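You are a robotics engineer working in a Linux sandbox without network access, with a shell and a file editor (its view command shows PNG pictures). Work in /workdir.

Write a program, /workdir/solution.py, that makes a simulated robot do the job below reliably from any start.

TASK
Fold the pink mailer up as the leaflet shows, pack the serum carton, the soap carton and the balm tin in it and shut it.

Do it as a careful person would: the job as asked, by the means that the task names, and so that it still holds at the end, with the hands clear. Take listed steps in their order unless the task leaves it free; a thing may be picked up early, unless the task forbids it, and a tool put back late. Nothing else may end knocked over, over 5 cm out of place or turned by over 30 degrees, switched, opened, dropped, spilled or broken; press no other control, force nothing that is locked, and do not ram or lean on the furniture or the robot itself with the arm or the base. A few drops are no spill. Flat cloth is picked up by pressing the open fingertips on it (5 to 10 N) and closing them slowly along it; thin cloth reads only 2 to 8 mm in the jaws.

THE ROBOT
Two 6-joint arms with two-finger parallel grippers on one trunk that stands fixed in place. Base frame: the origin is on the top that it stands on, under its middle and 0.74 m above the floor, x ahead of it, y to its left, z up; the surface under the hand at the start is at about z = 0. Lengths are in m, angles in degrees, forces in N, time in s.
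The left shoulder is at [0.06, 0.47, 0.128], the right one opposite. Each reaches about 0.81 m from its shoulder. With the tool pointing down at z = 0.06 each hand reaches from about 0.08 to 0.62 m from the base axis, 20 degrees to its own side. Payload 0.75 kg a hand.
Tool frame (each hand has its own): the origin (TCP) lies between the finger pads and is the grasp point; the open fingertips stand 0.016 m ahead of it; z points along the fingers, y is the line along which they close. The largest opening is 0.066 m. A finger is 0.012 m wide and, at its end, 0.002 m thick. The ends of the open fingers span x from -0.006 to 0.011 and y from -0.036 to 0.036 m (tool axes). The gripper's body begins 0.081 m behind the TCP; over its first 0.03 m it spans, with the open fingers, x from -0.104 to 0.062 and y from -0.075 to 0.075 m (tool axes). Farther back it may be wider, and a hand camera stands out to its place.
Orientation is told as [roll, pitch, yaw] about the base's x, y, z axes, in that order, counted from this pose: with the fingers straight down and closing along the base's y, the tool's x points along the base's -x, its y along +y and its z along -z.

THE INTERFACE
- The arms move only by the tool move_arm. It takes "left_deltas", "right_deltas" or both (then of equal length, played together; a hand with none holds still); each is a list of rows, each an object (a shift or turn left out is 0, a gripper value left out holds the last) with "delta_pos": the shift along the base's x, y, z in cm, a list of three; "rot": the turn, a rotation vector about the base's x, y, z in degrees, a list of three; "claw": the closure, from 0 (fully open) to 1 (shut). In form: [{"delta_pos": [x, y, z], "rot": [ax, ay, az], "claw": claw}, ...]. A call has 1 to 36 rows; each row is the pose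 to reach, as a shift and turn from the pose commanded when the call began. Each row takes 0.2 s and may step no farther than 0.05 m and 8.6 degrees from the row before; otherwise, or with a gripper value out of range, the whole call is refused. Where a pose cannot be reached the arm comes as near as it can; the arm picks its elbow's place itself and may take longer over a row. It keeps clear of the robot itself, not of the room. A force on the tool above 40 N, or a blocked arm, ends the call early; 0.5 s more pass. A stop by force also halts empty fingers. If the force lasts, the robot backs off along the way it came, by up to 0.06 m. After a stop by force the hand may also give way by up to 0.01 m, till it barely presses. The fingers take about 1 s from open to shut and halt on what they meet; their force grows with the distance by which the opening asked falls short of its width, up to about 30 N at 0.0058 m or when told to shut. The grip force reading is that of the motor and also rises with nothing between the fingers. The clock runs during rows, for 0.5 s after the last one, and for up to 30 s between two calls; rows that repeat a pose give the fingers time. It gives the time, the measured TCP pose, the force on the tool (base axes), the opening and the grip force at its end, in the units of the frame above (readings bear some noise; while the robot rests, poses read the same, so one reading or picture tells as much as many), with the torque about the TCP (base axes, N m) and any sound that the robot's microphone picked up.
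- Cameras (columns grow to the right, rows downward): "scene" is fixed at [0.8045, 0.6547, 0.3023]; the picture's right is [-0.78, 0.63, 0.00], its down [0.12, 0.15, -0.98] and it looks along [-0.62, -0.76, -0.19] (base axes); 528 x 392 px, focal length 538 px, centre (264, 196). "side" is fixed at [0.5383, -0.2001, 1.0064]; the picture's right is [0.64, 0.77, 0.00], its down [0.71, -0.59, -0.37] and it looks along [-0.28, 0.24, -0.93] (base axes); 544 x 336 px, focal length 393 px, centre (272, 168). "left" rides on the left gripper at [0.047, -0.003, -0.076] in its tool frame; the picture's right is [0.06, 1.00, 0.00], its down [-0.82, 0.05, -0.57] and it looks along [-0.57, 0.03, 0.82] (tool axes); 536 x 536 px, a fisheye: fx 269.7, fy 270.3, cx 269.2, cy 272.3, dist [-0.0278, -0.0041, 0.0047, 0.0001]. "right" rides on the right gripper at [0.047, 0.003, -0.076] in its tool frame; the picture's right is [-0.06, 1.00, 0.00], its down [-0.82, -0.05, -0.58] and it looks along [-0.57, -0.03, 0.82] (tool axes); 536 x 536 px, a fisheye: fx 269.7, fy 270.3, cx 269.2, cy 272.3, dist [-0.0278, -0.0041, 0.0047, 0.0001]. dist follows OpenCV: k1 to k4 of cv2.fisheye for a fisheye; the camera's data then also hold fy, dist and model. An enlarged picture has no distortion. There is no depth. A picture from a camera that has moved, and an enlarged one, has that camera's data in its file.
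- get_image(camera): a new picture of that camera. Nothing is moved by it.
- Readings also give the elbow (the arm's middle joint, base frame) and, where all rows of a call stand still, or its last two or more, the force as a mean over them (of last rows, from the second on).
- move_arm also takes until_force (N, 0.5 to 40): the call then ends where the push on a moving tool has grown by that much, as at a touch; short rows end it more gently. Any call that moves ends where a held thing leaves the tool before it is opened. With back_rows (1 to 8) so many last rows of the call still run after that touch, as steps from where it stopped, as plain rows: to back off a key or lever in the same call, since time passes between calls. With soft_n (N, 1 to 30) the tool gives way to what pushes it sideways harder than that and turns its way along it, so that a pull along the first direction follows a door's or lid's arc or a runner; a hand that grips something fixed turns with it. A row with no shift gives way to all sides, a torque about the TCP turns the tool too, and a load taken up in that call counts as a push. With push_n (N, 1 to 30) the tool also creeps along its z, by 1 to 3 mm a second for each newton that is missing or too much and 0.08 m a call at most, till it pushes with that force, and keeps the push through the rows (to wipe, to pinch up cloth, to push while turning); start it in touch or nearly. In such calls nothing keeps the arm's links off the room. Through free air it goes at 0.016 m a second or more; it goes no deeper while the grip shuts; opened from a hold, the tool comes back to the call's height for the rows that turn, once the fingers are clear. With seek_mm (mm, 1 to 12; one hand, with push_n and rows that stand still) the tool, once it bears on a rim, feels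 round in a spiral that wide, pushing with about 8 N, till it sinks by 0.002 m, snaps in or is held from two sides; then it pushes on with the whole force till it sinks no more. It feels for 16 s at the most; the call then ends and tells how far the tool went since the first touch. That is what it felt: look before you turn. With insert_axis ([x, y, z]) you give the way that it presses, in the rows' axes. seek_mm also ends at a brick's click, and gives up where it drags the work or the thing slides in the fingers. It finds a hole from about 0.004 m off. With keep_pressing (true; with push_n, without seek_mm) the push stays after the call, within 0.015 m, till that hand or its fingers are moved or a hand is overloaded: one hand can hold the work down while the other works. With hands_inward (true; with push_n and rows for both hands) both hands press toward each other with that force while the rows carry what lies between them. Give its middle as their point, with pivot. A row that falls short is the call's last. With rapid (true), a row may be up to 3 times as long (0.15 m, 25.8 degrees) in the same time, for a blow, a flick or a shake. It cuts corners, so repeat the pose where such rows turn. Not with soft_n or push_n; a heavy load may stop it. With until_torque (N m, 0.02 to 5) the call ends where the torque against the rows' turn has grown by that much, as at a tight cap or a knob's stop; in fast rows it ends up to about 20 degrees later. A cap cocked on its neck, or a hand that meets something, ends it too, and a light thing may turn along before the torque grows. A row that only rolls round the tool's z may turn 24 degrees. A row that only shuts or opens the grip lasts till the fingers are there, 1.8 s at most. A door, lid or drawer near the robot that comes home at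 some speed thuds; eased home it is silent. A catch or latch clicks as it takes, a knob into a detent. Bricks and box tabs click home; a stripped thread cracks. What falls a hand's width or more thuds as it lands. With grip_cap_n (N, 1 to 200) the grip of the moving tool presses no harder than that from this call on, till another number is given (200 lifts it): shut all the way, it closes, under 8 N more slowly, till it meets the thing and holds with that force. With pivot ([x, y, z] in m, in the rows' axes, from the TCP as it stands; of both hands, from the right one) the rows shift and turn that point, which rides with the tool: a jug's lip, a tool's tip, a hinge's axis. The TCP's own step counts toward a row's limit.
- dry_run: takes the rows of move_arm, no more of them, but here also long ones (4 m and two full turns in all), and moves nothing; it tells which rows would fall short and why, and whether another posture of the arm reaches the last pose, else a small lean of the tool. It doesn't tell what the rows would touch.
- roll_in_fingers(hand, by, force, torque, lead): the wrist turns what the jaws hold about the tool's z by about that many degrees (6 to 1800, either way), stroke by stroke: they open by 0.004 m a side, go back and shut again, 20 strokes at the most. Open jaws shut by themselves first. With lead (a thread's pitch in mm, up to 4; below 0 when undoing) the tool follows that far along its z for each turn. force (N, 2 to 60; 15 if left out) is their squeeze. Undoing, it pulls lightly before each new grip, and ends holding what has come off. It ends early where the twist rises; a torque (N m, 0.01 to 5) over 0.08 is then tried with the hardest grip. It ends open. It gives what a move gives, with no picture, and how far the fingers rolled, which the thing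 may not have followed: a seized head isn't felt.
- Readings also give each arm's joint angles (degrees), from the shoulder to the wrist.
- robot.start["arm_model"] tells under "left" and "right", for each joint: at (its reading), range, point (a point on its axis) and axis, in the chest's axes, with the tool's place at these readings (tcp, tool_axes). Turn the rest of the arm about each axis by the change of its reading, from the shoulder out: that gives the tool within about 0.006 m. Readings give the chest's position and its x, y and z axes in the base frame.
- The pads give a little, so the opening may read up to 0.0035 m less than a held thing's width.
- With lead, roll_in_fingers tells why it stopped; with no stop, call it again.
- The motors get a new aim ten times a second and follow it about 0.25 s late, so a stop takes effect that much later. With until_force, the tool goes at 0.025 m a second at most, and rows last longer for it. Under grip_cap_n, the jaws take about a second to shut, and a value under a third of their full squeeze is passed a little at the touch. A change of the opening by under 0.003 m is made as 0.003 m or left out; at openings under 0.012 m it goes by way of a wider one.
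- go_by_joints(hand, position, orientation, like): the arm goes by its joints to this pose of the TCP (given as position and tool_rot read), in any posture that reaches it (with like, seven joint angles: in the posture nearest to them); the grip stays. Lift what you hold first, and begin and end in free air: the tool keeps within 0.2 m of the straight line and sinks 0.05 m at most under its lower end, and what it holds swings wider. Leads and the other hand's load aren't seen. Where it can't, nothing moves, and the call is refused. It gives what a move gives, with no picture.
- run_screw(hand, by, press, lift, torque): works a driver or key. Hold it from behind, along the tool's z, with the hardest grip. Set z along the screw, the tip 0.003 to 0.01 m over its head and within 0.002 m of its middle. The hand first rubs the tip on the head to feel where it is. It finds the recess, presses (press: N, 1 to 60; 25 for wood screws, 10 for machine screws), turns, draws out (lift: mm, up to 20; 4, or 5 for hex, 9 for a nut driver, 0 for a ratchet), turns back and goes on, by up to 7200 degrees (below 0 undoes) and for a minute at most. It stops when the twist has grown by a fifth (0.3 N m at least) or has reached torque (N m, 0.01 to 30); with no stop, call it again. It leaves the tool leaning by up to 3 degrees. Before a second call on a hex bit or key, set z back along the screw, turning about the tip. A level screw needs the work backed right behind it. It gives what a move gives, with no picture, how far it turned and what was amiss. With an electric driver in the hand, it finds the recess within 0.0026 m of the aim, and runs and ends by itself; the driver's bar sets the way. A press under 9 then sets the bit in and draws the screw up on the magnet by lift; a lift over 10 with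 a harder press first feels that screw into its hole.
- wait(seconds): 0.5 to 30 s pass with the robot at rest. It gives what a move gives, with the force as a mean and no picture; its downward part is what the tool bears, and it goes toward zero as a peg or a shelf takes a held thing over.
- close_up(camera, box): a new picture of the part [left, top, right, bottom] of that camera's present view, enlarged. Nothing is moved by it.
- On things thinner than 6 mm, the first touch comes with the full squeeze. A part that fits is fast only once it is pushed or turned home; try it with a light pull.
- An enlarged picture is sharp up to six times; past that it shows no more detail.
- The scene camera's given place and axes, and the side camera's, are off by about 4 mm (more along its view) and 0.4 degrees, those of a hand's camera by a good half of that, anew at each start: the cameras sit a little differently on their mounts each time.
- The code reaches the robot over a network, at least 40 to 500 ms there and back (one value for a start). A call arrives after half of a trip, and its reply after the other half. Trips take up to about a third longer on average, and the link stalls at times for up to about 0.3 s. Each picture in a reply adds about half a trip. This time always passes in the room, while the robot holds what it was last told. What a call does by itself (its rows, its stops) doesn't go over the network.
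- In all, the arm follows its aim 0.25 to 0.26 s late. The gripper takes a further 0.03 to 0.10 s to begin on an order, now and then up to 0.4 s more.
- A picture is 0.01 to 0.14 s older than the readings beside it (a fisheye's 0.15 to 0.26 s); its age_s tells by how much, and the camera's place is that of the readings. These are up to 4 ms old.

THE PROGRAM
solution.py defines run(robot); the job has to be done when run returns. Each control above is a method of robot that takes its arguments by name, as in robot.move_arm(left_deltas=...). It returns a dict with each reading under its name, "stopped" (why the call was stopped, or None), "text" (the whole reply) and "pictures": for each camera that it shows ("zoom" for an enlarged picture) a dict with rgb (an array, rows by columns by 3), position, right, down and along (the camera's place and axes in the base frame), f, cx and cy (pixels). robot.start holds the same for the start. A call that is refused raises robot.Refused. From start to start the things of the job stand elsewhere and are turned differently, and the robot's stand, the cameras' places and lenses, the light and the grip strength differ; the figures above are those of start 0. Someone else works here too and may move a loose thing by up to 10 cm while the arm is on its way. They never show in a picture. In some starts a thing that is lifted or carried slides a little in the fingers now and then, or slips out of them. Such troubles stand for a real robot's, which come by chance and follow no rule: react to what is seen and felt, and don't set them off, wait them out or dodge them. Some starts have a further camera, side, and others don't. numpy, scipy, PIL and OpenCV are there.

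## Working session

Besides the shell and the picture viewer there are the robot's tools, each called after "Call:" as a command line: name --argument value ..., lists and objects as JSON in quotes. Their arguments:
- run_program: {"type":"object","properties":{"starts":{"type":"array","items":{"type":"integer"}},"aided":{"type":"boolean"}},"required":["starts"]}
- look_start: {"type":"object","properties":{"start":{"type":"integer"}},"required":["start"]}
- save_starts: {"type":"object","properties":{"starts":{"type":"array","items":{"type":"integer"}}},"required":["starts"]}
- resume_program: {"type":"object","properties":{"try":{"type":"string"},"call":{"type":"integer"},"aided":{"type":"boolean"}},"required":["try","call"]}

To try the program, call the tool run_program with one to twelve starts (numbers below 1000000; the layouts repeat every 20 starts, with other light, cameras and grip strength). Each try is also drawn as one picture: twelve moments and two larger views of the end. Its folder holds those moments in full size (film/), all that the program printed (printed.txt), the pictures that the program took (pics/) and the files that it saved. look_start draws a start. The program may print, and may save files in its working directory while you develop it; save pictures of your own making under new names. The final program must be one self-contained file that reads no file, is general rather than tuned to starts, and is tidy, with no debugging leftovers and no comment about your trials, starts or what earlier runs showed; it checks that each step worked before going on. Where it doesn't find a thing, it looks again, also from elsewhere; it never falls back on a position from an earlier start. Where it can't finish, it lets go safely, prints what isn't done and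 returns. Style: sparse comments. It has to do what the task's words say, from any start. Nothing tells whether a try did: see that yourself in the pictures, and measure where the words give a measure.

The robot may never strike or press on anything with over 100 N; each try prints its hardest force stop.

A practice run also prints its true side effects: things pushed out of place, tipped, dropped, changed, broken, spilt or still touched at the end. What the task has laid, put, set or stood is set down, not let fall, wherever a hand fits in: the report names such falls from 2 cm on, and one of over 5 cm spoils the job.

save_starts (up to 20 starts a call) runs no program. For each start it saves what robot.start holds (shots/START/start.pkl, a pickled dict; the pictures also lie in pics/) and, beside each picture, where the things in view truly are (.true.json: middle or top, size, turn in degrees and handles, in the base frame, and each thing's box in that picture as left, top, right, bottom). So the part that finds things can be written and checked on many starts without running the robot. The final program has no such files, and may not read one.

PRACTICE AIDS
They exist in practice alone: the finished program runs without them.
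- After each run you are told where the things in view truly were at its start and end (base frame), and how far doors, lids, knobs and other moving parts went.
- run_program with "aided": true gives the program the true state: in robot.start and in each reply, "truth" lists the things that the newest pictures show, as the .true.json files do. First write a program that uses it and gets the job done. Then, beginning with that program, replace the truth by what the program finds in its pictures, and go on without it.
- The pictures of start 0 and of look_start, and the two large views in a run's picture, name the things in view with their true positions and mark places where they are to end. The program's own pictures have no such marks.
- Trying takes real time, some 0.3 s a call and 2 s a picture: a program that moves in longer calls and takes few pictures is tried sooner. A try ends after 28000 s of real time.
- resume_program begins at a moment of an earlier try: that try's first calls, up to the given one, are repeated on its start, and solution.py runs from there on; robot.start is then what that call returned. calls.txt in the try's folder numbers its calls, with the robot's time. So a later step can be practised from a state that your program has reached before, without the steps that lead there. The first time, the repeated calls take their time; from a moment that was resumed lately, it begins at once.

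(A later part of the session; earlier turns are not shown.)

```bash
cd /workdir/dev; cat base.py kin.py rig.py
```

```text
import pickle, re, time
from typing import NamedTuple
import cv2
import numpy as np
from scipy import ndimage as ndi
from scipy.optimize import least_squares
from scipy.spatial.transform import Rotation

HANDS = ('left', 'right')
SIDE = {'left': 1, 'right': -1}
DOWN = np.diag([-1., 1., -1.])
UP = np.array([0., 0., 1.])


def vec(*a): return np.array(a, float)
def unit(v): return v / np.linalg.norm(v)
def sin(a): return np.sin(np.radians(a))
def cos(a): return np.cos(np.radians(a))
def atan(y, x): return np.degrees(np.arctan2(y, x))
def wrap(a): return (a + 180) % 360 - 180
def rv(v): return cv2.Rodrigues(np.radians(np.array(v, float)))[0]
def vr(R): return np.degrees(Rotation.from_matrix(R).as_rotvec())
def Rx(a): return np.array([[1, 0, 0], [0, cos(a), -sin(a)], [0, sin(a), cos(a)]])
def Ry(a): return np.array([[cos(a), 0, sin(a)], [0, 1, 0], [-sin(a), 0, cos(a)]])
def Rz(a): return np.array([[cos(a), -sin(a), 0], [sin(a), cos(a), 0], [0, 0, 1]])
def rpy(a): return Rz(a[2]) @ Ry(a[1]) @ Rx(a[0]) @ DOWN


def ori(heading, lean, spin=0):
    """Fingers leaning from straight down toward heading; with no spin they close level."""
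    return Rz(heading) @ Ry(-lean) @ Rz(spin) @ DOWN


# ---------------------------------------------------------------- arms (lengths in mm)

ELBOW = vec(59.55, 0, 300)
FORE, HAND = 300., 199.8
TIP = vec(3.5, 0, 16)   # between the fingertips, in the tool's frame
OPEN = 66.


class Pose(NamedTuple):
    """A hand's state: the point between its fingertips, its axes, its opening and the force it bears on the work with."""
    at: np.ndarray
    axes: np.ndarray
    width: float = OPEN
    push: np.ndarray = np.zeros(3)

    @property
    def tool(self): return self.at - self.axes @ TIP, self.axes
    def but(self, **changes): return self._replace(**changes)
    def moved(self, by): return Pose(self.at + by, self.axes, self.width)
    def within(self, p, R): return Pose(p + R @ self.at, R @ self.axes, self.width, R @ self.push)

    def toward(self, to, t):
        return Pose(self.at + t * (to.at - self.at), rv(t * vr(to.axes @ self.axes.T)) @ self.axes,
                    self.width + t * (to.width - self.width), self.push + t * (to.push - self.push))


def divided(paths, now, step, turn):
    """Cuts the hands' paths into equally many short steps."""
    poses = {h: [] for h in paths}
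    for i in range(max(map(len, paths.values()))):
        to = {h: path[min(i, len(path) - 1)] for h, path in paths.items()}
        n = max(max(np.linalg.norm(to[h].at - now[h].at) / step, np.linalg.norm(vr(to[h].axes @ now[h].axes.T)) / turn)
                for h in paths)
        n = max(1, int(np.ceil(n - 1e-6)))
        for h in paths:
            poses[h] += [now[h].toward(to[h], k / n) for k in range(1, n + 1)]
        now = to
    return poses


def shoulder(h): return vec(60, 470 * SIDE[h], 128)


def chain(h, q):
    m, p = -SIDE[h], shoulder(h)
    R = Rz(m * q[0])
    axes = [m * UP, R[:, 1], R[:, 1]]
    R = R @ Ry(q[1])
    elbow = p + R @ ELBOW
    R = R @ Ry(q[2])
    wrist = elbow + R[:, 2] * FORE
    axes.append(m * R[:, 2])
    R = R @ Rz(m * q[3])
    axes.append(R[:, 1])
    R = R @ Ry(q[4]) @ Rz(m * q[5])
    axes.append(m * R[:, 2])
    return wrist + R[:, 2] * HAND, R, np.array([p, p, elbow, elbow, wrist, wrist]), np.array(axes)


def fk(h, q): return chain(h, q)[:2]


def ik(h, p, R):
    m, upper, bend = -SIDE[h], np.linalg.norm(ELBOW), atan(ELBOW[0], ELBOW[2])
    w = p - R[:, 2] * HAND - shoulder(h)
    a, r = atan(w[1], w[0]), np.hypot(w[0], w[1])
    e = np.degrees(np.arccos(np.clip((w @ w - upper ** 2 - FORE ** 2) / (2 * upper * FORE), -1, 1)))
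    s = atan(r, w[2]) - atan(FORE * sin(e), upper + FORE * cos(e))
    W = (Rz(a) @ Ry(s + e)).T @ R
    return vec(m * a, s - bend, e + bend, m * atan(W[1, 2], W[0, 2]),
               atan(np.hypot(W[0, 2], W[1, 2]), W[2, 2]), m * atan(W[2, 1], -W[2, 0]))


def margin(h, pose):
    """Degrees left before the pose runs into a joint limit, a stretched arm or a straight wrist."""
    q = ik(h, *pose.tool)
    return min(q[2] - 22, 170 - q[2], 66 - q[1], q[1] + 100, 122 - q[4], q[4] - 12, 168 - abs(q[5]), 150 - abs(q[3]))


def droop(h, q, push=np.zeros(3)):
    """Each joint's sag under the arm's weight and its push, and half the width of its friction band."""
    p, R, P, A = chain(h, q)
    masses = [((P[1] + P[2]) / 2, .8, 2), ((P[2] + P[4]) / 2, .75, 3), (P[4] + R @ [-20, 0, 100], .8, 6)]
    load = vec(*[sum(np.cross(c - P[j], -.0098 * m * UP) @ A[j] for c, m, n in masses if j < n) for j in range(6)])
    pushed = (np.cross(p + R @ TIP - P, push / 1000) * A).sum(1)
    return (load * [.25, .155, .195, .55, .4, .5] - pushed * [.8, .3, .35, .9, .45, 3],
            vec(.26, .2, .55, .2, .12, .35) + abs(load) * [0, .07, 0, .2, .4, 0])


class Stuck(Exception):
    pass


class Arm:
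    def __init__(self, name):
        self.name = name
        self.offset = np.zeros(6)   # true joint angles less their readings
        self.mount = np.zeros(6)    # the hand camera's shift and turn on its mount
        self.way = np.zeros(6)      # which way each joint last moved, -1 to 1
        self.trim = np.zeros(6)
        self.low = 0.               # how much lower than reckoned its fingertips are
        self.sent = self.aim = None
        self.lost = False           # after a stop, the commanded pose is known only roughly


class Rig:
    """Moves both fingertip points to true poses, making up for joint offsets, sag and friction."""

    def __init__(self, robot):
        self.robot, self.reply = robot, robot.start
        self.arms = {h: Arm(h) for h in HANDS}
        self.sliding, self.heard = True, 0
        self.fixed = {name: self.camera(picture, name) for name, picture in robot.start.get('pictures', {}).items() if name not in HANDS}
        for h in HANDS:
            self.resync(h)

    def call(self, name, **args):
        reply = getattr(self.robot, name)(**args)
        if 'left_position' in reply:
            self.reply = reply
        self.heard += reply['text'].count('click')
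        return reply

    def read(self, h):
        return 1000 * vec(*self.reply[h + '_position']), rpy(self.reply[h + '_tool_rot'])

    def joints(self, h): return ik(h, *self.read(h))
    def width(self, h): return 1000 * self.reply[h + '_grip_width']
    def force(self, h): return vec(*self.reply[h + '_wrist_force'])

    def pose(self, h):
        p, R = fk(h, self.joints(h) + self.arms[h].offset)
        return Pose(p + R @ TIP - self.arms[h].low * UP, R, self.width(h))

    def wanted(self, h, to): return ik(h, *to.moved(self.arms[h].low * UP).tool) - self.arms[h].offset

    def resync(self, h):
        arm = self.arms[h]
        width = arm.aim.width if arm.aim else OPEN
        arm.sent, arm.aim, arm.trim = Pose(*self.read(h), width), self.pose(h).but(width=width), np.zeros(6)

    def jump(self, h, to):
        """Goes through free air by the joints, which also makes the commanded pose known."""
        arm = self.arms[h]
        at, turn = fk(h, self.wanted(h, to))
        angles = Rotation.from_matrix(turn @ DOWN).as_euler('xyz', degrees=True)
        self.call('go_by_joints', hand=h, position=(at / 1000).tolist(), orientation=angles.tolist())
        arm.sent, arm.aim = Pose(at, turn, arm.aim.width), Pose(to.at, to.axes, arm.aim.width)
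        arm.trim, arm.lost = np.zeros(6), False

    def send(self, rows, **options):
        """Plays the commanded poses; goes on where card merely slipped from between the fingers."""
        while rows:
            rows = divided(rows, {h: self.arms[h].sent for h in rows}, 48, 8.4)
            deltas, done = {}, min(36, *map(len, rows.values()))
            for h, poses in rows.items():
                p0, R0 = self.arms[h].sent[:2]
                deltas[h + '_deltas'] = [{'delta_pos': ((to.at - p0) / 10).tolist(), 'rot': vr(to.axes @ R0.T).tolist(),
                                          'claw': float(np.clip(1 - to.width / OPEN, 0, 1))} for to in poses[:done]]
                self.arms[h].sent = poses[done - 1]
            reply = self.call('move_arm', **deltas, **options)
            if reply['stopped'] or re.search('measured one|out of reach', reply['text']):
                for arm in self.arms.values():
                    arm.lost = True
                slipped = re.search(r'row (\d+) .*left the tool', reply['stopped'] or '')
                if not (slipped and self.sliding):
                    for h in HANDS:
                        self.resync(h)
                    raise Stuck(reply['stopped'] or 'a hand fell short of its aim')
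                count, done = max(map(len, rows.values())), max(min(int(slipped[1]), done) - 1, 0)
                for h, arm in self.arms.items():
                    rows.setdefault(h, [arm.sent] * count)
                    arm.sent = Pose(*self.read(h), rows[h][done].width)
            rows = {h: poses[done:] for h, poses in rows.items() if poses[done:]}

    def go(self, step=25., turn=6., hold=0, lead=.9, **paths):
        """The hands pass the poses of their paths together; lead is the share of the joints' friction made up for."""
        rows = {}
        for h, poses in divided(paths, {h: self.arms[h].aim for h in paths}, step, turn).items():
            arm, last, rows[h] = self.arms[h], self.joints(h), []
            still = all(np.allclose(to.at, arm.aim.at) and np.allclose(to.axes, arm.aim.axes) for to in poses)
            for to in poses:
                q = self.wanted(h, to)
                if margin(h, to) < -3:
                    raise Stuck('the %s hand cannot reach %s %s' % (h, to.at.round(), q.round()))
                if not still:
                    arm.way, last = np.clip(arm.way + (q - last) / .12, -1, 1), q
                rows[h].append(self.command(h, to, lead))
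            rows[h] += rows[h][-1:] * hold
        for h in paths:
            self.arms[h].aim = paths[h][-1]
        self.send(rows)

    def command(self, h, to, lead=.9):
        arm, q = self.arms[h], self.wanted(h, to)
        sag, band = droop(h, q, to.push)
        return Pose(*fk(h, q - sag + arm.way * band * lead + arm.trim), to.width)

    def travel(self, step=35., hold=0, **paths):
        """Like go, but the hands turn the way round that their joints allow."""
        for h in paths:
            if self.arms[h].lost:
                self.jump(h, self.pose(h).moved(10 * UP))
        fine, now = {h: [] for h in paths}, {h: self.arms[h].aim for h in paths}
        for i in range(max(map(len, paths.values()))):
            to = {h: path[min(i, len(path) - 1)] for h, path in paths.items()}
            ends = {h: [ik(h, *pose.tool) for pose in (now[h], to[h])] for h in paths}
            n = max(max(np.linalg.norm(to[h].at - now[h].at) / step, abs(b - a).max() / 7) for h, (a, b) in ends.items())
            for h, (a, b) in ends.items():
                for t in np.linspace(0, 1, int(n) + 2)[1:]:
                    pose = now[h].toward(to[h], t)
                    fine[h].append(pose.but(axes=fk(h, a + t * (b - a))[1]) if abs(a - b)[[3, 5]].max() > 60 else pose)
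            now = to
        for h in paths:
            self.arms[h].trim = np.zeros(6)
        self.go(step=45, turn=8, hold=hold, **fine)

    def miss(self, h): return self.pose(h).at - self.arms[h].aim.at

    def settle(self, *hands, tolerance=.8, tries=3):
        """Works the last few millimetres off in free air."""
        for _ in range(tries):
            rows = {}
            for h in hands:
                arm = self.arms[h]
                if np.linalg.norm(self.miss(h)) > tolerance:
                    error = self.wanted(h, arm.aim) - self.joints(h)
                    error[abs(error) < [.04, .04, .05, .15, .1, .5]] = 0
                    onward = error * arm.way > .8 * abs(error)
                    arm.trim = np.clip(arm.trim + error * np.where(onward, 1, .4), -1, 1)
                    arm.way = np.where(error != 0, np.sign(error), arm.way)
                    rows[h] = [self.command(h, arm.aim)]
            if rows:
                self.send(rows)

    def camera(self, picture, name):
        """The picture with its camera's place in mm, corrected for a hand's calibration."""
        view = dict(picture, position=1000 * picture['position'], axes=np.c_[picture['right'], picture['down'], picture['along']])
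        view['axes'] = Rotation.from_matrix(view['axes']).as_matrix()
        view['name'] = name
        if name in HANDS:
            p, R = self.read(name)
            view['joints'] = self.joints(name)
            view['seat'] = R.T @ (view['position'] - p), R.T @ view['axes']
            view['position'], view['axes'] = seated(view, self.arms[name].offset, self.arms[name].mount)
        return view

    def look(self, name):
        return self.camera(self.call('get_image', camera=name)['pictures'][name], name)

    def zoom(self, name, centre, half):
        """An enlarged picture by a fixed camera of what lies this far round a point."""
        view = self.fixed[name]
        size = vec(*view['rgb'].shape[1::-1])
        reach = size * np.clip(half * view['f'] / ((centre - view['position']) @ view['axes'][:, 2]) / size[1], 1 / 12, 1 / 2)
        middle = np.clip(project(view, centre), reach, size - reach)
        reply = self.call('close_up', camera=name, box=[*map(float, middle - reach), *map(float, middle + reach)])
        return self.camera(reply['pictures']['zoom'], name)


def seated(view, offset, mount):
    p, R = fk(view['name'], view['joints'] + offset)
    return p + R @ (view['seat'][0] + mount[:3]), R @ rv(mount[3:]) @ view['seat'][1]
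```

```bash
cd /workdir/dev; cat model.py vision.py calib.py
```

```text
# ---------------------------------------------------------------- the mailer
# Its frame: the middle of its floor, u toward the front wall, v to the left of that, z up.

CARD = 3.


def both_sides(points): return vec(*points, *[(u, -v) for u, v in points[::-1]])


def blank():
    """Panels by name: (parent, hinge point, hinge axis, outline on the flat blank)."""
    ear = vec((62.3, 94.5), (62.3, 146.3), (66.3, 150.3), (102.4, 150.3), (115.6, 125.8), (118.2, 94.5))
    wing = vec((-122.8, 87.8), (-123.6, 94.6), (-126.4, 102.6), (-133.2, 112.6), (-142, 120.6), (-154, 128.6),
               (-171.6, 138.8), (-209.6, 138.8), (-227.2, 87.8))
    inner = both_sides([(165.5, 56.4), (225.2, 53.6), (225.2, 42.4), (228, 40.6), (228, 21.8), (225.2, 20)])[:, ::-1]
    panels = {
        'floor': (None, None, None, both_sides([(59, 98), (-59, 98)])),
        'front': ('floor', (59, 0), (0, -1), both_sides([(109.6, 2), (114.5, 9), (120.3, 10.7), (120.3, 95), (59, 95)])),
        'back': ('floor', (-59, 0), (0, 1), both_sides([(-59, 95), (-119.7, 95)])),
        'lid': ('back', (-119.7, 0), (0, 1), both_sides([(-119.7, 87.8), (-234, 87.8)])),
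        'tuck': ('lid', (-234, 0), (0, 1),
                 both_sides([(-234, 82.4), (-269, 82.4), (-277, 81), (-283.3, 76.5), (-287.7, 70), (-289.2, 62)]))}
    for s in (1, -1):
        panels['front ear', s] = 'front', (0, 94.5 * s), (s, 0), ear * [1, s]
        panels['back ear', s] = 'back', (0, 94.5 * s), (s, 0), ear * [-1, s]
        panels['outer', s] = 'floor', (0, 98 * s), (s, 0), both_sides([(98 * s, 60.4), (159.5 * s, 60.4)])[:, ::-1]
        panels['top', s] = ('outer', s), (0, 159.5 * s), (s, 0), both_sides([(159.5 * s, 56.6), (165.5 * s, 56.4)])[:, ::-1]
        panels['inner', s] = ('top', s), (0, 165.5 * s), (s, 0), inner * [1, s]
        panels['wing', s] = 'lid', (0, 87.8 * s), (s, 0), wing * [1, s]
    return panels


PANELS = blank()
SLOTS = [vec((18.4, 89.7), (43.6, 89.7), (43.6, 94.5), (18.4, 94.5)) * [a, b] for a in (1, -1) for b in (1, -1)]


def placed(place):
    """The mailer's frame from (x, y, heading)."""
    return vec(place[0], place[1], 0), Rz(place[2])


def frames(angles, floor=(np.zeros(3), np.eye(3))):
    out = {'floor': floor}
    for name, (parent, point, axis, _) in PANELS.items():
        if parent:
            (p, R), hinge, turn = out[parent], vec(*point, CARD / 2), rv(vec(*axis, 0) * angles.get(name, 0.))
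            out[name] = p + R @ (hinge - turn @ hinge), R @ turn
    return out


# ---------------------------------------------------------------- seeing

def project(view, points):
    x, y, z = np.moveaxis((points - view['position']) @ view['axes'], -1, 0)
    if view.get('model') == 'fisheye':
        r = np.hypot(x, y) + 1e-9
        t = np.arctan2(r, z)
        s = t * np.polyval([*view['dist'][::-1], 1], t * t) / r
    else:
        s = 1 / np.maximum(z, 1.)
    return np.stack([view['cx'] + view['f'] * x * s, view['cy'] + view.get('fy', view['f']) * y * s], -1)


def rays(view, pixels):
    x, y = (pixels[..., 0] - view['cx']) / view['f'], (pixels[..., 1] - view['cy']) / view.get('fy', view['f'])
    z = np.ones_like(x)
    if view.get('model') == 'fisheye':
        t = r = np.hypot(x, y) + 1e-9
        for _ in range(5):
            t = r / np.polyval([*view['dist'][::-1], 1], t * t)
        x, y, z = x / r * np.sin(t), y / r * np.sin(t), np.cos(t)
    d = np.stack([x, y, z], -1) @ view['axes'].T
    return d / np.linalg.norm(d, axis=-1, keepdims=True)


def sample(image, pixels, outside=np.nan):
    return ndi.map_coordinates(image, [pixels[..., 1] - .5, pixels[..., 0] - .5], order=1, cval=outside)


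def shifted(view, change):
    return dict(view, position=view['position'] + change[:3], axes=rv(change[3:6]) @ view['axes'])


def develop(view):
    """Adds maps of pinkness (0 on grey, 1 on the mailer) and of brightness (1 on the table)."""
    if 'pink' not in view:
        rgb = cv2.GaussianBlur(view['rgb'].astype(np.float32), (0, 0), .7) + 6
        red, blue, light = np.log(rgb[..., 0] / rgb[..., 1]), np.log(rgb[..., 2] / rgb[..., 1]), rgb.mean(2)
        lit = light > .6 * np.percentile(light, 85)
        grey = lit & (red < np.percentile(red[lit], 5) + .2)
        red, blue = red - np.median(red[grey]), blue - np.median(blue[grey])
        view['pink'] = np.clip((red + 2 * np.minimum(blue, 0)) / .4, 0, 1.3)
        view['light'] = light / np.percentile(light[lit], 60)
    return view


def flat_blank(scale):
    mask = np.zeros((int(640 * scale),) * 2, np.float32)
    for *_, outline in PANELS.values():
        cv2.fillPoly(mask, [np.round(((outline[:, ::-1] + 320) * scale - .5) * 16).astype(np.int32)], 1, shift=4)
    return mask


def rim_points():
    mask, points, normals = flat_blank(2), [], []
    def solid(p): return mask[int((p[0] + 320) * 2), int((p[1] + 320) * 2)] > 0
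    for *_, outline in PANELS.values():
        for a, b in zip(outline, np.roll(outline, -1, 0)):
            along = unit(b - a)
            for s in np.arange(3, np.linalg.norm(b - a) - 2, 5):
                for n in (along[::-1] * [1, -1], along[::-1] * [-1, 1]):
                    p = a + s * along
                    if solid(p - 1.5 * n) and not solid(p + 1.5 * n) and not solid(p + 7 * n):
                        points.append((*p, CARD))
                        normals.append((*n, 0))
    return vec(*points), vec(*normals)


RIM, RIM_NORMALS = rim_points()


def spot_blank(views):
    """Slides the blank's shape over the table as the views show it; gives its place and how much of it is seen."""
    cell = 5
    x, y = np.meshgrid(np.arange(-250, 800, cell), np.arange(-700, 700, cell), indexing='ij')
    table = np.stack([x + cell / 2, y + cell / 2, 0 * x + CARD], -1)
    votes = np.zeros(x.shape, np.float32)
    for view in map(develop, views):
        at = project(view, table)
        pink, light = sample(view['pink'], at, 0), sample(view['light'], at, 0)
        votes += np.where(light < .35, 0, np.where(pink > .5, 1, np.where(light > .6, -1, 0))) * (x > -30)
    shape, best = flat_blank(1 / cell), (-np.inf, None)
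    shape -= .5 * (cv2.dilate(shape, np.ones((9, 9))) - shape)
    for heading in range(-180, 180, 3):
        turned = cv2.warpAffine(shape, cv2.getRotationMatrix2D((63.5, 63.5), heading, 1), shape.shape)
        score = cv2.matchTemplate(votes, turned, cv2.TM_CCORR)
        i, j = np.unravel_index(score.argmax(), score.shape)
        if score[i, j] > best[0]:
            best = score[i, j], vec(x[i, j] + 320, y[i, j] + 320, heading)
    return best[1], best[0] / shape.clip(0).sum()


def fit_view(view, place, reach=(26, 18, 12, 7, 4, 3)):
    """Finds where the camera stands relative to the flat blank, from the blank's rim."""
    develop(view)
    p, R = placed(place)
    points, outward = p + RIM @ R.T, RIM_NORMALS @ R.T
    change, rows = np.zeros(6), np.arange(len(points))
    for wide in reach:
        now = shifted(view, change)
        at = project(now, points)
        normal = (project(now, points + np.cross(outward, UP)) - at)[:, ::-1] * [1, -1]
        normal *= np.sign(((project(now, points + outward) - at) * normal).sum(1, keepdims=True))
        normal /= np.linalg.norm(normal, axis=1, keepdims=True) + 1e-9
        steps = np.arange(-wide - 3, wide + 3.01, .5)
        line = at[:, None] + normal[:, None] * steps[:, None]
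        pink, light = sample(view['pink'], line), sample(view['light'], line, 0)
        drop = np.nan_to_num((pink * light.clip(0, .5) * 2)[:, :-4] - (pink * light.clip(0, .5) * 2)[:, 4:])
        k = drop[:, 4:-4].argmax(1) + 4
        a, b, c = drop[rows, k - 1], drop[rows, k], drop[rows, k + 1]
        good = (b > .22) & (light[rows, k + 8] > .55 * light[rows, k - 4]) & (light[rows, k - 4] > .3)
        if good.sum() < 30:
            return None
        target = at + normal * (steps[k + 2] + np.clip(.25 * (a - c) / np.minimum(a - 2 * b + c, -1e-6), -.5, .5))[:, None]
        fit = least_squares(lambda x: np.r_[((project(shifted(view, x), points[good]) - target[good]) * normal[good]).sum(1),
                                            x[:3] / 60, x[3:] / 10], change, loss='cauchy', f_scale=wide / 6)
        change = fit.x
    close = abs(fit.fun[:-6]) < .8
    if close.sum() < 45 or close.mean() < .6:
        return None
    found = shifted(view, change)
    spread = np.linalg.inv(fit.jac.T @ fit.jac) * .7 ** 2 + np.diag([.4] * 3 + [.08] * 3) ** 2
    return dict(view=view, position=R.T @ (found['position'] - p), axes=R.T @ found['axes'],
                weight=np.linalg.inv(np.linalg.cholesky(spread)), count=close.sum())


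def solve_offsets(sights, place):
    """The mailer's place, and each arm's joint offsets and camera seat, that best explain the sights."""
    prior = np.tile([2, 1.5, 2, 4, 3, 2] + [2] * 3 + [.25] * 3, 2)

    def errors(x):
        (p, R), out = placed(x[:3]), [x[3:] / prior]
        for sight in sights:
            view = sight['view']
            if view['name'] in HANDS:
                own = x[3:].reshape(2, 12)[HANDS.index(view['name'])]
                at, axes = seated(view, own[:6], own[6:])
                out.append(sight['weight'] @ np.r_[p + R @ sight['position'] - at, vr(R @ sight['axes'] @ axes.T)])
            else:
                out.append(np.r_[(p + R @ sight['position'] - view['position']) / 5, vr(R @ sight['axes'] @ view['axes'].T) / .4])
        return np.concatenate(out)
    fit = least_squares(errors, np.r_[place, np.zeros(24)], loss='soft_l1', f_scale=2)
    return fit.x[:3], fit.x[3:].reshape(2, 12), np.sqrt(np.mean(fit.fun ** 2))


PARK = {h: Pose(vec(300, 400 * SIDE[h], 200), ori(-60 * SIDE[h], 0)) for h in HANDS}


def survey_poses(h, place):
    """Tool poses that show the blank from many sides."""
    p, R = placed(place)
    home, poses = atan(*(p - shoulder(h))[1::-1]), []
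    for heading, lean, spin, away, u, v in ((0, 10, 0, 200, -30, 0), (50, 35, -40, 170, -20, 20), (0, 35, 80, 150, -30, -30),
                                            (-50, 35, 40, 170, 0, 0), (0, 30, -80, 130, 0, 60), (0, 0, -130, 150, 0, 20),
                                            (0, 45, 0, 130, -20, 50), (0, 0, 60, 120, -10, 40)):
        turn = ori(home + heading * SIDE[h], lean, spin * SIDE[h])
        at = p + R @ [u, v * SIDE[h], 0] - turn @ [-.12 * away, 0, away]
        at[0] = max(at[0], 215)
        while margin(h, Pose(at, turn)) < 8 and np.linalg.norm((at - shoulder(h))[:2]) > 350:
            at[:2] += 10 * unit((shoulder(h) - at)[:2])
        if margin(h, Pose(at, turn)) > 0:
            poses.append(Pose(at, turn))
    return poses


def calibrate(rig):
    for h in HANDS:
        rig.jump(h, PARK[h])
    scene = rig.look('scene')
    place, seen = spot_blank([scene])
    sights = []
    for h in ('right', 'left'):
        for pose in survey_poses(h, place):
            rig.travel(hold=3, **{h: [pose]})
            view = rig.look(h)
            known = any(s['view']['name'] == h for s in sights)
            sight = fit_view(view, place if known else spot_blank([view])[0])
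            if sight:
                sights.append(sight)
                place, own, rms = solve_offsets(sights, place)
                for name, values in zip(HANDS, own):
                    rig.arms[name].offset, rig.arms[name].mount = values[:6], values[6:]
                    rig.arms[name].aim = rig.pose(name)
        rig.travel(**{h: [PARK[h]]})
    print('calibrated', len(sights), place.round(1), round(rms, 2))
    return place
```

```bash
cd /workdir/dev; cat job.py
```

```text
# ---------------------------------------------------------------- handling

FOLD_PLACE, PACK_PLACE = vec(279, -128, 4), vec(236, -14, 0)
BOX = {'front': 90, 'back': 90, **{(name, s): 90 for name in ('front ear', 'back ear', 'outer', 'top', 'inner') for s in (1, -1)}}


def other(h): return HANDS[h == 'left']
def along(z, x): return np.c_[x, np.cross(z, x), z]
def inward(h, lean, spin=90): return ori(-90 * SIDE[h], lean, spin * SIDE[h])


def by_lower_tip(point, axes, width=OPEN, push=np.zeros(3)):
    """The pose that brings the lower of the two fingertips to this point."""
    return Pose(point + axes[:, 1] * np.sign(axes[2, 1]) * width / 2, axes, width, push)


def on_panel(pose, panel, **angles):
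    """Carries a pose on the flat blank along with a panel of the erected box."""
    return pose.within(*frames({**BOX, **angles})[panel])


class Hands:
    """Moves given in the mailer's frame."""

    def __init__(self, rig, place):
        self.rig, self.place, self.angles = rig, place, {}

    def world(self, paths): return {h: [to.within(*placed(self.place)) for to in path] for h, path in paths.items()}

    def local(self, pose):
        p, R = placed(self.place)
        return pose.within(-R.T @ p, R.T)

    def aim(self, h): return self.local(self.rig.arms[h].aim)
    def pose(self, h): return self.local(self.rig.pose(h))
    def go(self, step=25., turn=6., hold=0, lead=.9, **paths): self.rig.go(step, turn, hold, lead, **self.world(paths))
    def travel(self, hold=0, **paths): self.rig.travel(hold=hold, **self.world(paths))

    def rise(self, h, z):
        now = self.aim(h)
        if now.at[2] < z - 1:
            self.go(**{h: [now.moved(4 * UP), now.moved(max(z - now.at[2], 4) * UP)]})

    def against(self, h, path, share=.7, **options):
        """Takes this hand along the path while the other, which holds the mailer, bears against its push."""
        holder = self.aim(other(h))
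        bearing = [holder.but(push=holder.push * UP - share * to.push * [1, 1, 0]) for to in path]
        self.go(**options, **{h: path, other(h): bearing})

    def land(self, h, to, start=70):
        """Comes down on what lies at this pose, and learns the fingertips' height from the touch."""
        self.travel(**{h: [to.moved(start * UP)]})
        self.go(step=15, **{h: [to.moved(14 * UP), to.moved(7 * UP)]})
        self.rig.settle(h, tries=2)
        self.go(step=2.5, **{h: [to.moved(-UP), to.moved(-UP).but(push=-3 * UP)]})
        arm = self.rig.arms[h]
        arm.low = np.clip(arm.low + self.pose(h).at[2] - to.at[2], -6, 6)

    def pin(self, h, to, force, start):
        """Holds the mailer down with the fingertips."""
        self.land(h, to.moved((CARD + 5 * abs(to.axes[2, 0]) + 2 * abs(to.axes[2, 1])) * UP), start)
        arm = self.rig.arms[h]
        arm.aim, arm.way, arm.trim = self.rig.pose(h).but(width=to.width), np.zeros(6), np.zeros(6)
        self.go(**{h: [self.aim(h).but(push=-force * UP)]})

    def drag(self, h, to):
        """Slides the mailer, which this hand holds, to another place; it arrives as the hand eases off."""
        grip = self.aim(h)
        def at(t): return grip.within(*placed(self.place + t * (to - self.place)))
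        pull = .3 * (1 - grip.push[2]) * unit(at(1).at - at(0).at + 1e-6)
        self.rig.go(12, 3, **{h: [at(t).but(push=grip.push + share * pull) for t, share in ((.02, .5), (.3, 1), (.6, 1), (.9, 1), (1, .5))]})
        self.place = to
        self.go(hold=1, **{h: [grip.but(push=share * grip.push) for share in (.6, .3, 0)]})

    def lift(self, h, hinge, out, length, angle, force):
        """Raises a flat panel by the friction of one fingertip on its edge, till the crease takes a set."""
        axes = ori(atan(-out[1], -out[0]), 8, -90 if out[1] < 0 else 90)
        def at(a, r, force=0., width=42):
            way = out * cos(a) + UP * sin(a)
            return by_lower_tip(hinge + r * way, axes, width, -force * way)
        beside = at(0, length + 3, width=54)
        self.land(h, beside, 80)
        self.go(step=1.4, **{h: [beside.moved(3 * UP), beside.moved(.2 * UP)]})
        self.go(hold=2, **{h: [self.aim(h).but(width=42)]})
        catch = [self.aim(h).but(push=-f * out - UP) for f in (force / 3, force * 2 / 3, force)]
        self.against(h, catch)
        self.against(h, [at(a, length - 3, force) for a in np.r_[2:angle + 1:4]], lead=0)
        self.against(h, [at(angle, length), at(angle - 4, length + 14)], step=6)

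    def fold(self, h, hinge, out, length, axes, width, angle, force, wait=0):
        """Gets a fingertip under a raised panel and pushes it over."""
        def at(a, r, force=0.):
            normal = UP * cos(a) - out * sin(a)
            return by_lower_tip(hinge + r * (out * cos(a) + UP * sin(a)) + 1.5 * (UP - normal), axes, width, force * normal)
        self.travel(**{h: [at(45, length + 45)]})
        self.go(step=15, **{h: [at(8, length + 18)]})
        self.against(h, [at(a, length - 13, force * np.clip(a / 25 - 1, 0, 1)) for a in np.linspace(10, angle, 19)], step=8, hold=3)
        if wait:
            self.rig.call('wait', seconds=wait)
        self.against(h, [at(a, length - 13) for a in np.linspace(angle, 75, 8)] + [at(70, length + 20)], step=10)

    # The ears

    def sweep_front_ear(self, h):
        """Pushes the ear round its upright hinge, low down, so that the wall stays where it is."""
        s = SIDE[h]
        def at(a, force=0.):
            way, normal = vec(-sin(a), s * cos(a), 0), vec(-cos(a), -s * sin(a), 0)
            axes = ori(-s * np.interp(a, [40, 120], [135, 90]), 38, 90 * s)
            return Pose(vec(60, 94.5 * s, 16) + 44 * way - 4 * normal, axes, 0, force * normal)
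        self.travel(**{h: [at(-80).moved(70 * UP)]})
        self.go(step=12, **{h: [at(a, 2 * (a > -30)) for a in np.r_[-80:131:10]]})
        self.go(step=15, **{h: [at(a) for a in (110, 85, 60, 40)] + [at(40).moved(65 * UP)]})

    def crease_front_ear(self, h):
        """Brings the ear on round with one finger and pinches it against the wall."""
        s = SIDE[h]
        axes, hinge = inward(h, 10 if s < 0 else 18, 0), vec(60, 94.5 * s, 40)
        def at(a): return Pose(hinge + 40 * vec(-sin(a), s * cos(a), 0) + [OPEN / 2, 0, 0], axes)
        self.travel(**{h: [at(25).moved(45 * UP)]})
        self.go(step=12, **{h: [at(a) for a in np.r_[25:131:15]]})
        self.go(step=5, hold=8, **{h: [Pose(hinge + [-2, -35 * s, 0], axes, 0)]})
        self.go(step=5, **{h: [at(135)]})
        self.go(step=12, **{h: [at(a) for a in (115, 95, 75)]})

    def on_back_ear(self, angle, width=0, press=8):
        up, out = vec(-cos(angle), 0, sin(angle)), vec(sin(angle), 0, cos(angle))
        return Pose(vec(-59, -94.5, 1.5) + 34 * up + 30 * out, ori(180, angle - 60 + min(angle / 2, 10), 180), width, -press * UP)

    def take_back_ear(self):
        grip = self.on_back_ear(0, 24, 0)
        self.travel(right=[grip.moved(90 * UP), grip.moved(50 * UP)])
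        self.go(step=12, right=[grip])
        self.rig.settle('right')
        self.go(hold=4, right=[grip.but(width=0)])

    def raise_back_wall(self):
        self.go(step=4, turn=4, right=[self.on_back_ear(a) for a in range(0, 94, 3)])

    def leave_back_ear(self):
        self.go(hold=2, right=[self.on_back_ear(92, 0, 0), self.on_back_ear(92, 22, 0)])
        self.go(right=[self.on_back_ear(92, 22, 0).moved(vec(30, 0, 50))])

    # The side walls

    def on_side(self, h, finger, outer, top, inner, r, lean, width, force):
        """The inward (finger = 1) or outward (-1) fingertip on the inner wall, r from its crease."""
        s = SIDE[h]
        def way(a): return vec(0, s * cos(a), sin(a))
        total = outer + top + inner
        tip = vec(8, 98 * s, 1.5) + 61.5 * way(outer) + 6 * way(outer + top) + r * way(total) + 1.5 * way(total - 90)
        return Pose(tip - finger * way(180 - lean) * width / 2, inward(h, lean), width, force * way(total + 90))

    def along_side(self, h, finger, *stages, hold=0):
        stages, path = vec(*stages), []
        for a, b in zip(stages, stages[1:]):
            n = int(max(abs(b - a)[:3].max() / 7, abs(b - a)[3] / 8, abs(b - a)[6] / 4, 1))
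            path += [self.on_side(h, finger, *(a + t * (b - a))) for t in np.linspace(0, 1, n + 1)[1:]]
        self.against(h, path, .8, step=12, hold=hold)

    def raise_side(self, h):
        """Gets a finger under the lifted inner wall and pushes it up until the outer wall stands."""
        start = 0, 0, 9, 66, 35, 40, 0
        self.travel(**{h: [self.on_side(h, -1, *start).moved(60 * UP)]})
        self.go(step=15, **{h: [self.on_side(h, -1, *start)]})
        self.along_side(h, -1, start, (0, 0, 11, 42, 35, 40, 0), (0, 10, 25, 42, 35, 40, 2.5), (90, 10, 25, 42, 35, 40, 2.5))
        self.along_side(h, -1, (90, 10, 25, 42, 35, 40, 0), (25, 5, 20, 42, 35, OPEN, 0))

    def crease_top(self, h):
        """Pushes so near the wall's two creases that the outer one has to give."""
        start, over = (25, 5, 20, 10, 35, OPEN, 0), (90, 100, 25, 10, 20, OPEN, 15)
        self.go(step=10, **{h: [self.on_side(h, -1, *start)]})
        self.rig.settle(h, tries=2)
        self.along_side(h, -1, start, (90, 5, 20, 10, 35, OPEN, 3))
        self.along_side(h, -1, (90, 5, 20, 10, 35, OPEN, 3), (90, 10, 25, 10, 35, OPEN, 13), (90, 50, 25, 10, 35, OPEN, 14))
        self.along_side(h, -1, (90, 50, 25, 10, 35, OPEN, 14), over, hold=12)
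        self.along_side(h, -1, over, (88, 60, 20, 10, 35, OPEN, 2), (32, 48, 15, 10, 35, OPEN, 0))
        self.go(**{h: [self.aim(h).moved(vec(0, 25 * SIDE[h], 45)), self.aim(h).moved(vec(0, 60 * SIDE[h], 70))]})

    def astride(self, h, width, z, down=0., v=95):
        return Pose(vec(8, SIDE[h] * v, z), inward(h, 0), width, -down * UP)

    def roll_side(self, h):
        """One finger stands the outer wall up, the other rolls the inner wall down over the ears."""
        s = SIDE[h]
        def at(a, r=48, lean=48, width=50, force=3.):
            normal = vec(0, -s * sin(a), cos(a))
            tip = vec(8, s * (98 + r * cos(a)), 1.5 + r * sin(a)) - 1.5 * normal
            return by_lower_tip(tip, inward(h, lean), width, force * normal)
        def squeezing(width, z, down): return self.astride(h, width, z, down, 99.5 - max(width, 9) / 2)
        near = at(42, force=0).moved(vec(0, 55 * s, 0))
        self.travel(**{h: [near.moved(90 * UP), near]})
        self.go(step=10, **{h: [at(42, force=1)]})
        self.go(step=8, **{h: [at(a) for a in range(48, 91, 6)]})
        self.go(step=6, **{h: [at(90, 38, 35, 58, 2)]})
        self.along_side(h, 1, (90, 72, 20, 40, 35, 58, 3), (90, 92, 25, 40, 14, 48, 4), (90, 95, 40, 40, 0, 38, 4))
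        self.go(step=4, hold=2, **{h: [squeezing(38, 15, 3)]})
        self.go(hold=3, **{h: [squeezing(w, 13, 5) for w in (34, 30, 26, 22, 18, 14, 10, 5, 0)]})

    def leave_side(self, h):
        """Eases the pinch so that the tabs drop into their slots."""
        self.go(hold=4, **{h: [self.astride(h, 12, 13, 4)]})
        self.go(hold=1, **{h: [self.astride(h, 24, 13)]})
        self.go(**{h: [self.astride(h, 24, 85)]})

    def seat_side(self, h):
        """Presses on the inner edge of the wall's top, which drives the tabs home."""
        def at(z, force=0.): return Pose(vec(14, 91 * SIDE[h], z), Ry(12) @ inward(h, 0, 180), 0, -force * UP)
        self.travel(**{h: [at(90)]})
        self.go(step=5, **{h: [at(72)]})
        self.rig.settle(h)
        self.go(step=3, hold=2, **{h: [at(65, f) for f in (0, 5, 10, 15, 20)]})
        self.go(**{h: [at(66), at(90)]})

    def take_side(self, h):
        self.travel(**{h: [self.astride(h, 26, 85)]})
        self.go(step=12, **{h: [self.astride(h, 26, 30)]})
        self.rig.settle(h)
        self.go(hold=4, **{h: [self.astride(h, 0, 30)]})
        self.go(**{h: [self.astride(h, 0, 30, 6)]})

    def let_side_go(self, h):
        self.go(hold=3, **{h: [self.aim(h).but(push=0 * UP), self.aim(h).but(width=24, push=0 * UP)]})
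        self.rise(h, 90)

    # The lid

    def on_tuck(self, h, angle, width=0, down=0., back=0.):
        s = SIDE[h]
        axes = along(vec(cos(35), -s * sin(35), 0), vec(sin(35), s * cos(35), 0))
        return on_panel(Pose(vec(-250, 10 * s, 1.5) - back * axes[:, 2], axes, width), 'tuck', tuck=angle).but(push=-down * UP)

    def take_tuck(self, h, angle):
        self.travel(**{h: [self.on_tuck(h, angle, 40, back=130), self.on_tuck(h, angle, 40, back=70)]})
        self.go(step=15, **{h: [self.on_tuck(h, angle, 40)]})
        self.rig.settle(h)
        self.go(hold=5, **{h: [self.on_tuck(h, angle)]})

    def crease_tuck(self, h):
        self.go(hold=2, **{h: [self.on_tuck(h, a, 0, 8) for a in range(0, 106, 5)]})
        self.go(**{h: [self.on_tuck(h, a, 0, 8) for a in range(100, 54, -5)]})

    def leave_tuck(self, h, angle):
        self.go(hold=2, **{h: [self.on_tuck(h, angle), self.on_tuck(h, angle, 24)]})
        self.go(**{h: [self.on_tuck(h, angle, 24, back=110)]})

    def on_wing(self, h, angle, force=0.):
        s, width = SIDE[h], 4 + 40 * max(sin(angle), 0)
        at = vec(40 * sin(angle) - 59.5 - width / 2, s * (89 + 40 * cos(angle)), 119)
        return Pose(at, ori(-87 * s, 68), width, force * vec(max(cos(angle), 0), -s * sin(angle), 0))

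    def pinch_wing(self, h):
        """Brings the wing round with one finger and pinches it against the lid."""
        start = self.on_wing(h, -45)
        self.travel(**{h: [start.moved(vec(30, 95 * SIDE[h], 50)), start.moved(vec(0, 45 * SIDE[h], 5)), start]})
        self.rig.settle(h, tries=2)
        self.against(h, [self.on_wing(h, a, np.interp(a, [-10, 15], [0, 2.5])) for a in range(-41, 156, 7)], step=8)
        self.against(h, [self.on_wing(h, 180).moved(vec(4, 0, 0)).but(width=0)], hold=5)

    def leave_wing(self, h):
        path = [self.on_wing(h, a) for a in range(165, 74, -10)]
        self.go(step=8, **{h: path + [path[-1].moved(vec(0, 60 * SIDE[h], 25))]})

    def shut_lid(self):
        """One finger bends the tuck under and the other brings the lid down, with the left hand behind the box."""
        def spot(panel, u, tuck, lid, force, off=0.):
            return on_panel(Pose(vec(u, 15, -off), DOWN, 0, force * UP), panel, tuck=tuck, lid=lid)

        def held(tip, finger, slope, width, push):
            return Pose(tip - finger * width / 2 * vec(cos(slope), 0, -sin(slope)), Ry(slope) @ ori(90, 15), width, push)

        def bending(tuck, off=0.):
            front = spot('tuck', -263, tuck, 0, np.interp(tuck, [55, 105], [0, 5]), off)
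            return held(front.at, 1, np.interp(tuck, [60, 107], [-5, -22]), np.interp(tuck, [60, 107], [46, 35]), front.push)

        def corner(lid):
            front = spot('tuck', -263, 107, lid, 5)
            rear = spot('lid', np.interp(lid, [0, 50], [-216, -203]), 107, lid, min(lid / 10, 3))
            way = front.at - rear.at
            return held(front.at, 1, atan(-way[2], way[0]), np.linalg.norm(way), front.push + rear.push)

        def pressing(lid, slope, width, force, off=0.):
            rear = spot('lid', -203, 90, lid, force, off)
            return held(rear.at, -1, slope, width, rear.push)

        def both(path, hold=0):
            self.go(step=6, hold=hold, right=path, left=[stop.but(push=vec(max(.2 * to.push[2] - to.push[0], 0), 0, 0)) for to in path])

        stop = Pose(vec(-63, 30, 45), ori(-45, 72), 0)
        self.travel(left=[stop.moved(vec(-30, 160, 80)), stop.moved(vec(-25, 30, 15)), stop.moved(vec(-6, 0, 0))],
                    right=[bending(40, 25).moved(vec(0, -150, 40)), bending(40, 25), bending(40, 4)])
        self.rig.settle(*HANDS)
        both([bending(t) for t in range(44, 108, 7)])
        both([corner(a) for a in range(2, 69, 3)])
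        both([pressing(68, 24, 48, 4), pressing(69, 20, OPEN, 4)], 1)
        both([pressing(a, np.interp(a, [70, 85], [18, 0]), OPEN, 5) for a in range(71, 91, 2)] + [pressing(90, 0, OPEN, 9)], 10)
        both([pressing(90, 0, OPEN, 0), pressing(90, 0, OPEN, 0, 20)])
        self.go(left=[stop.moved(vec(-25, 30, 10)), stop.moved(vec(-45, 140, 60))])
```

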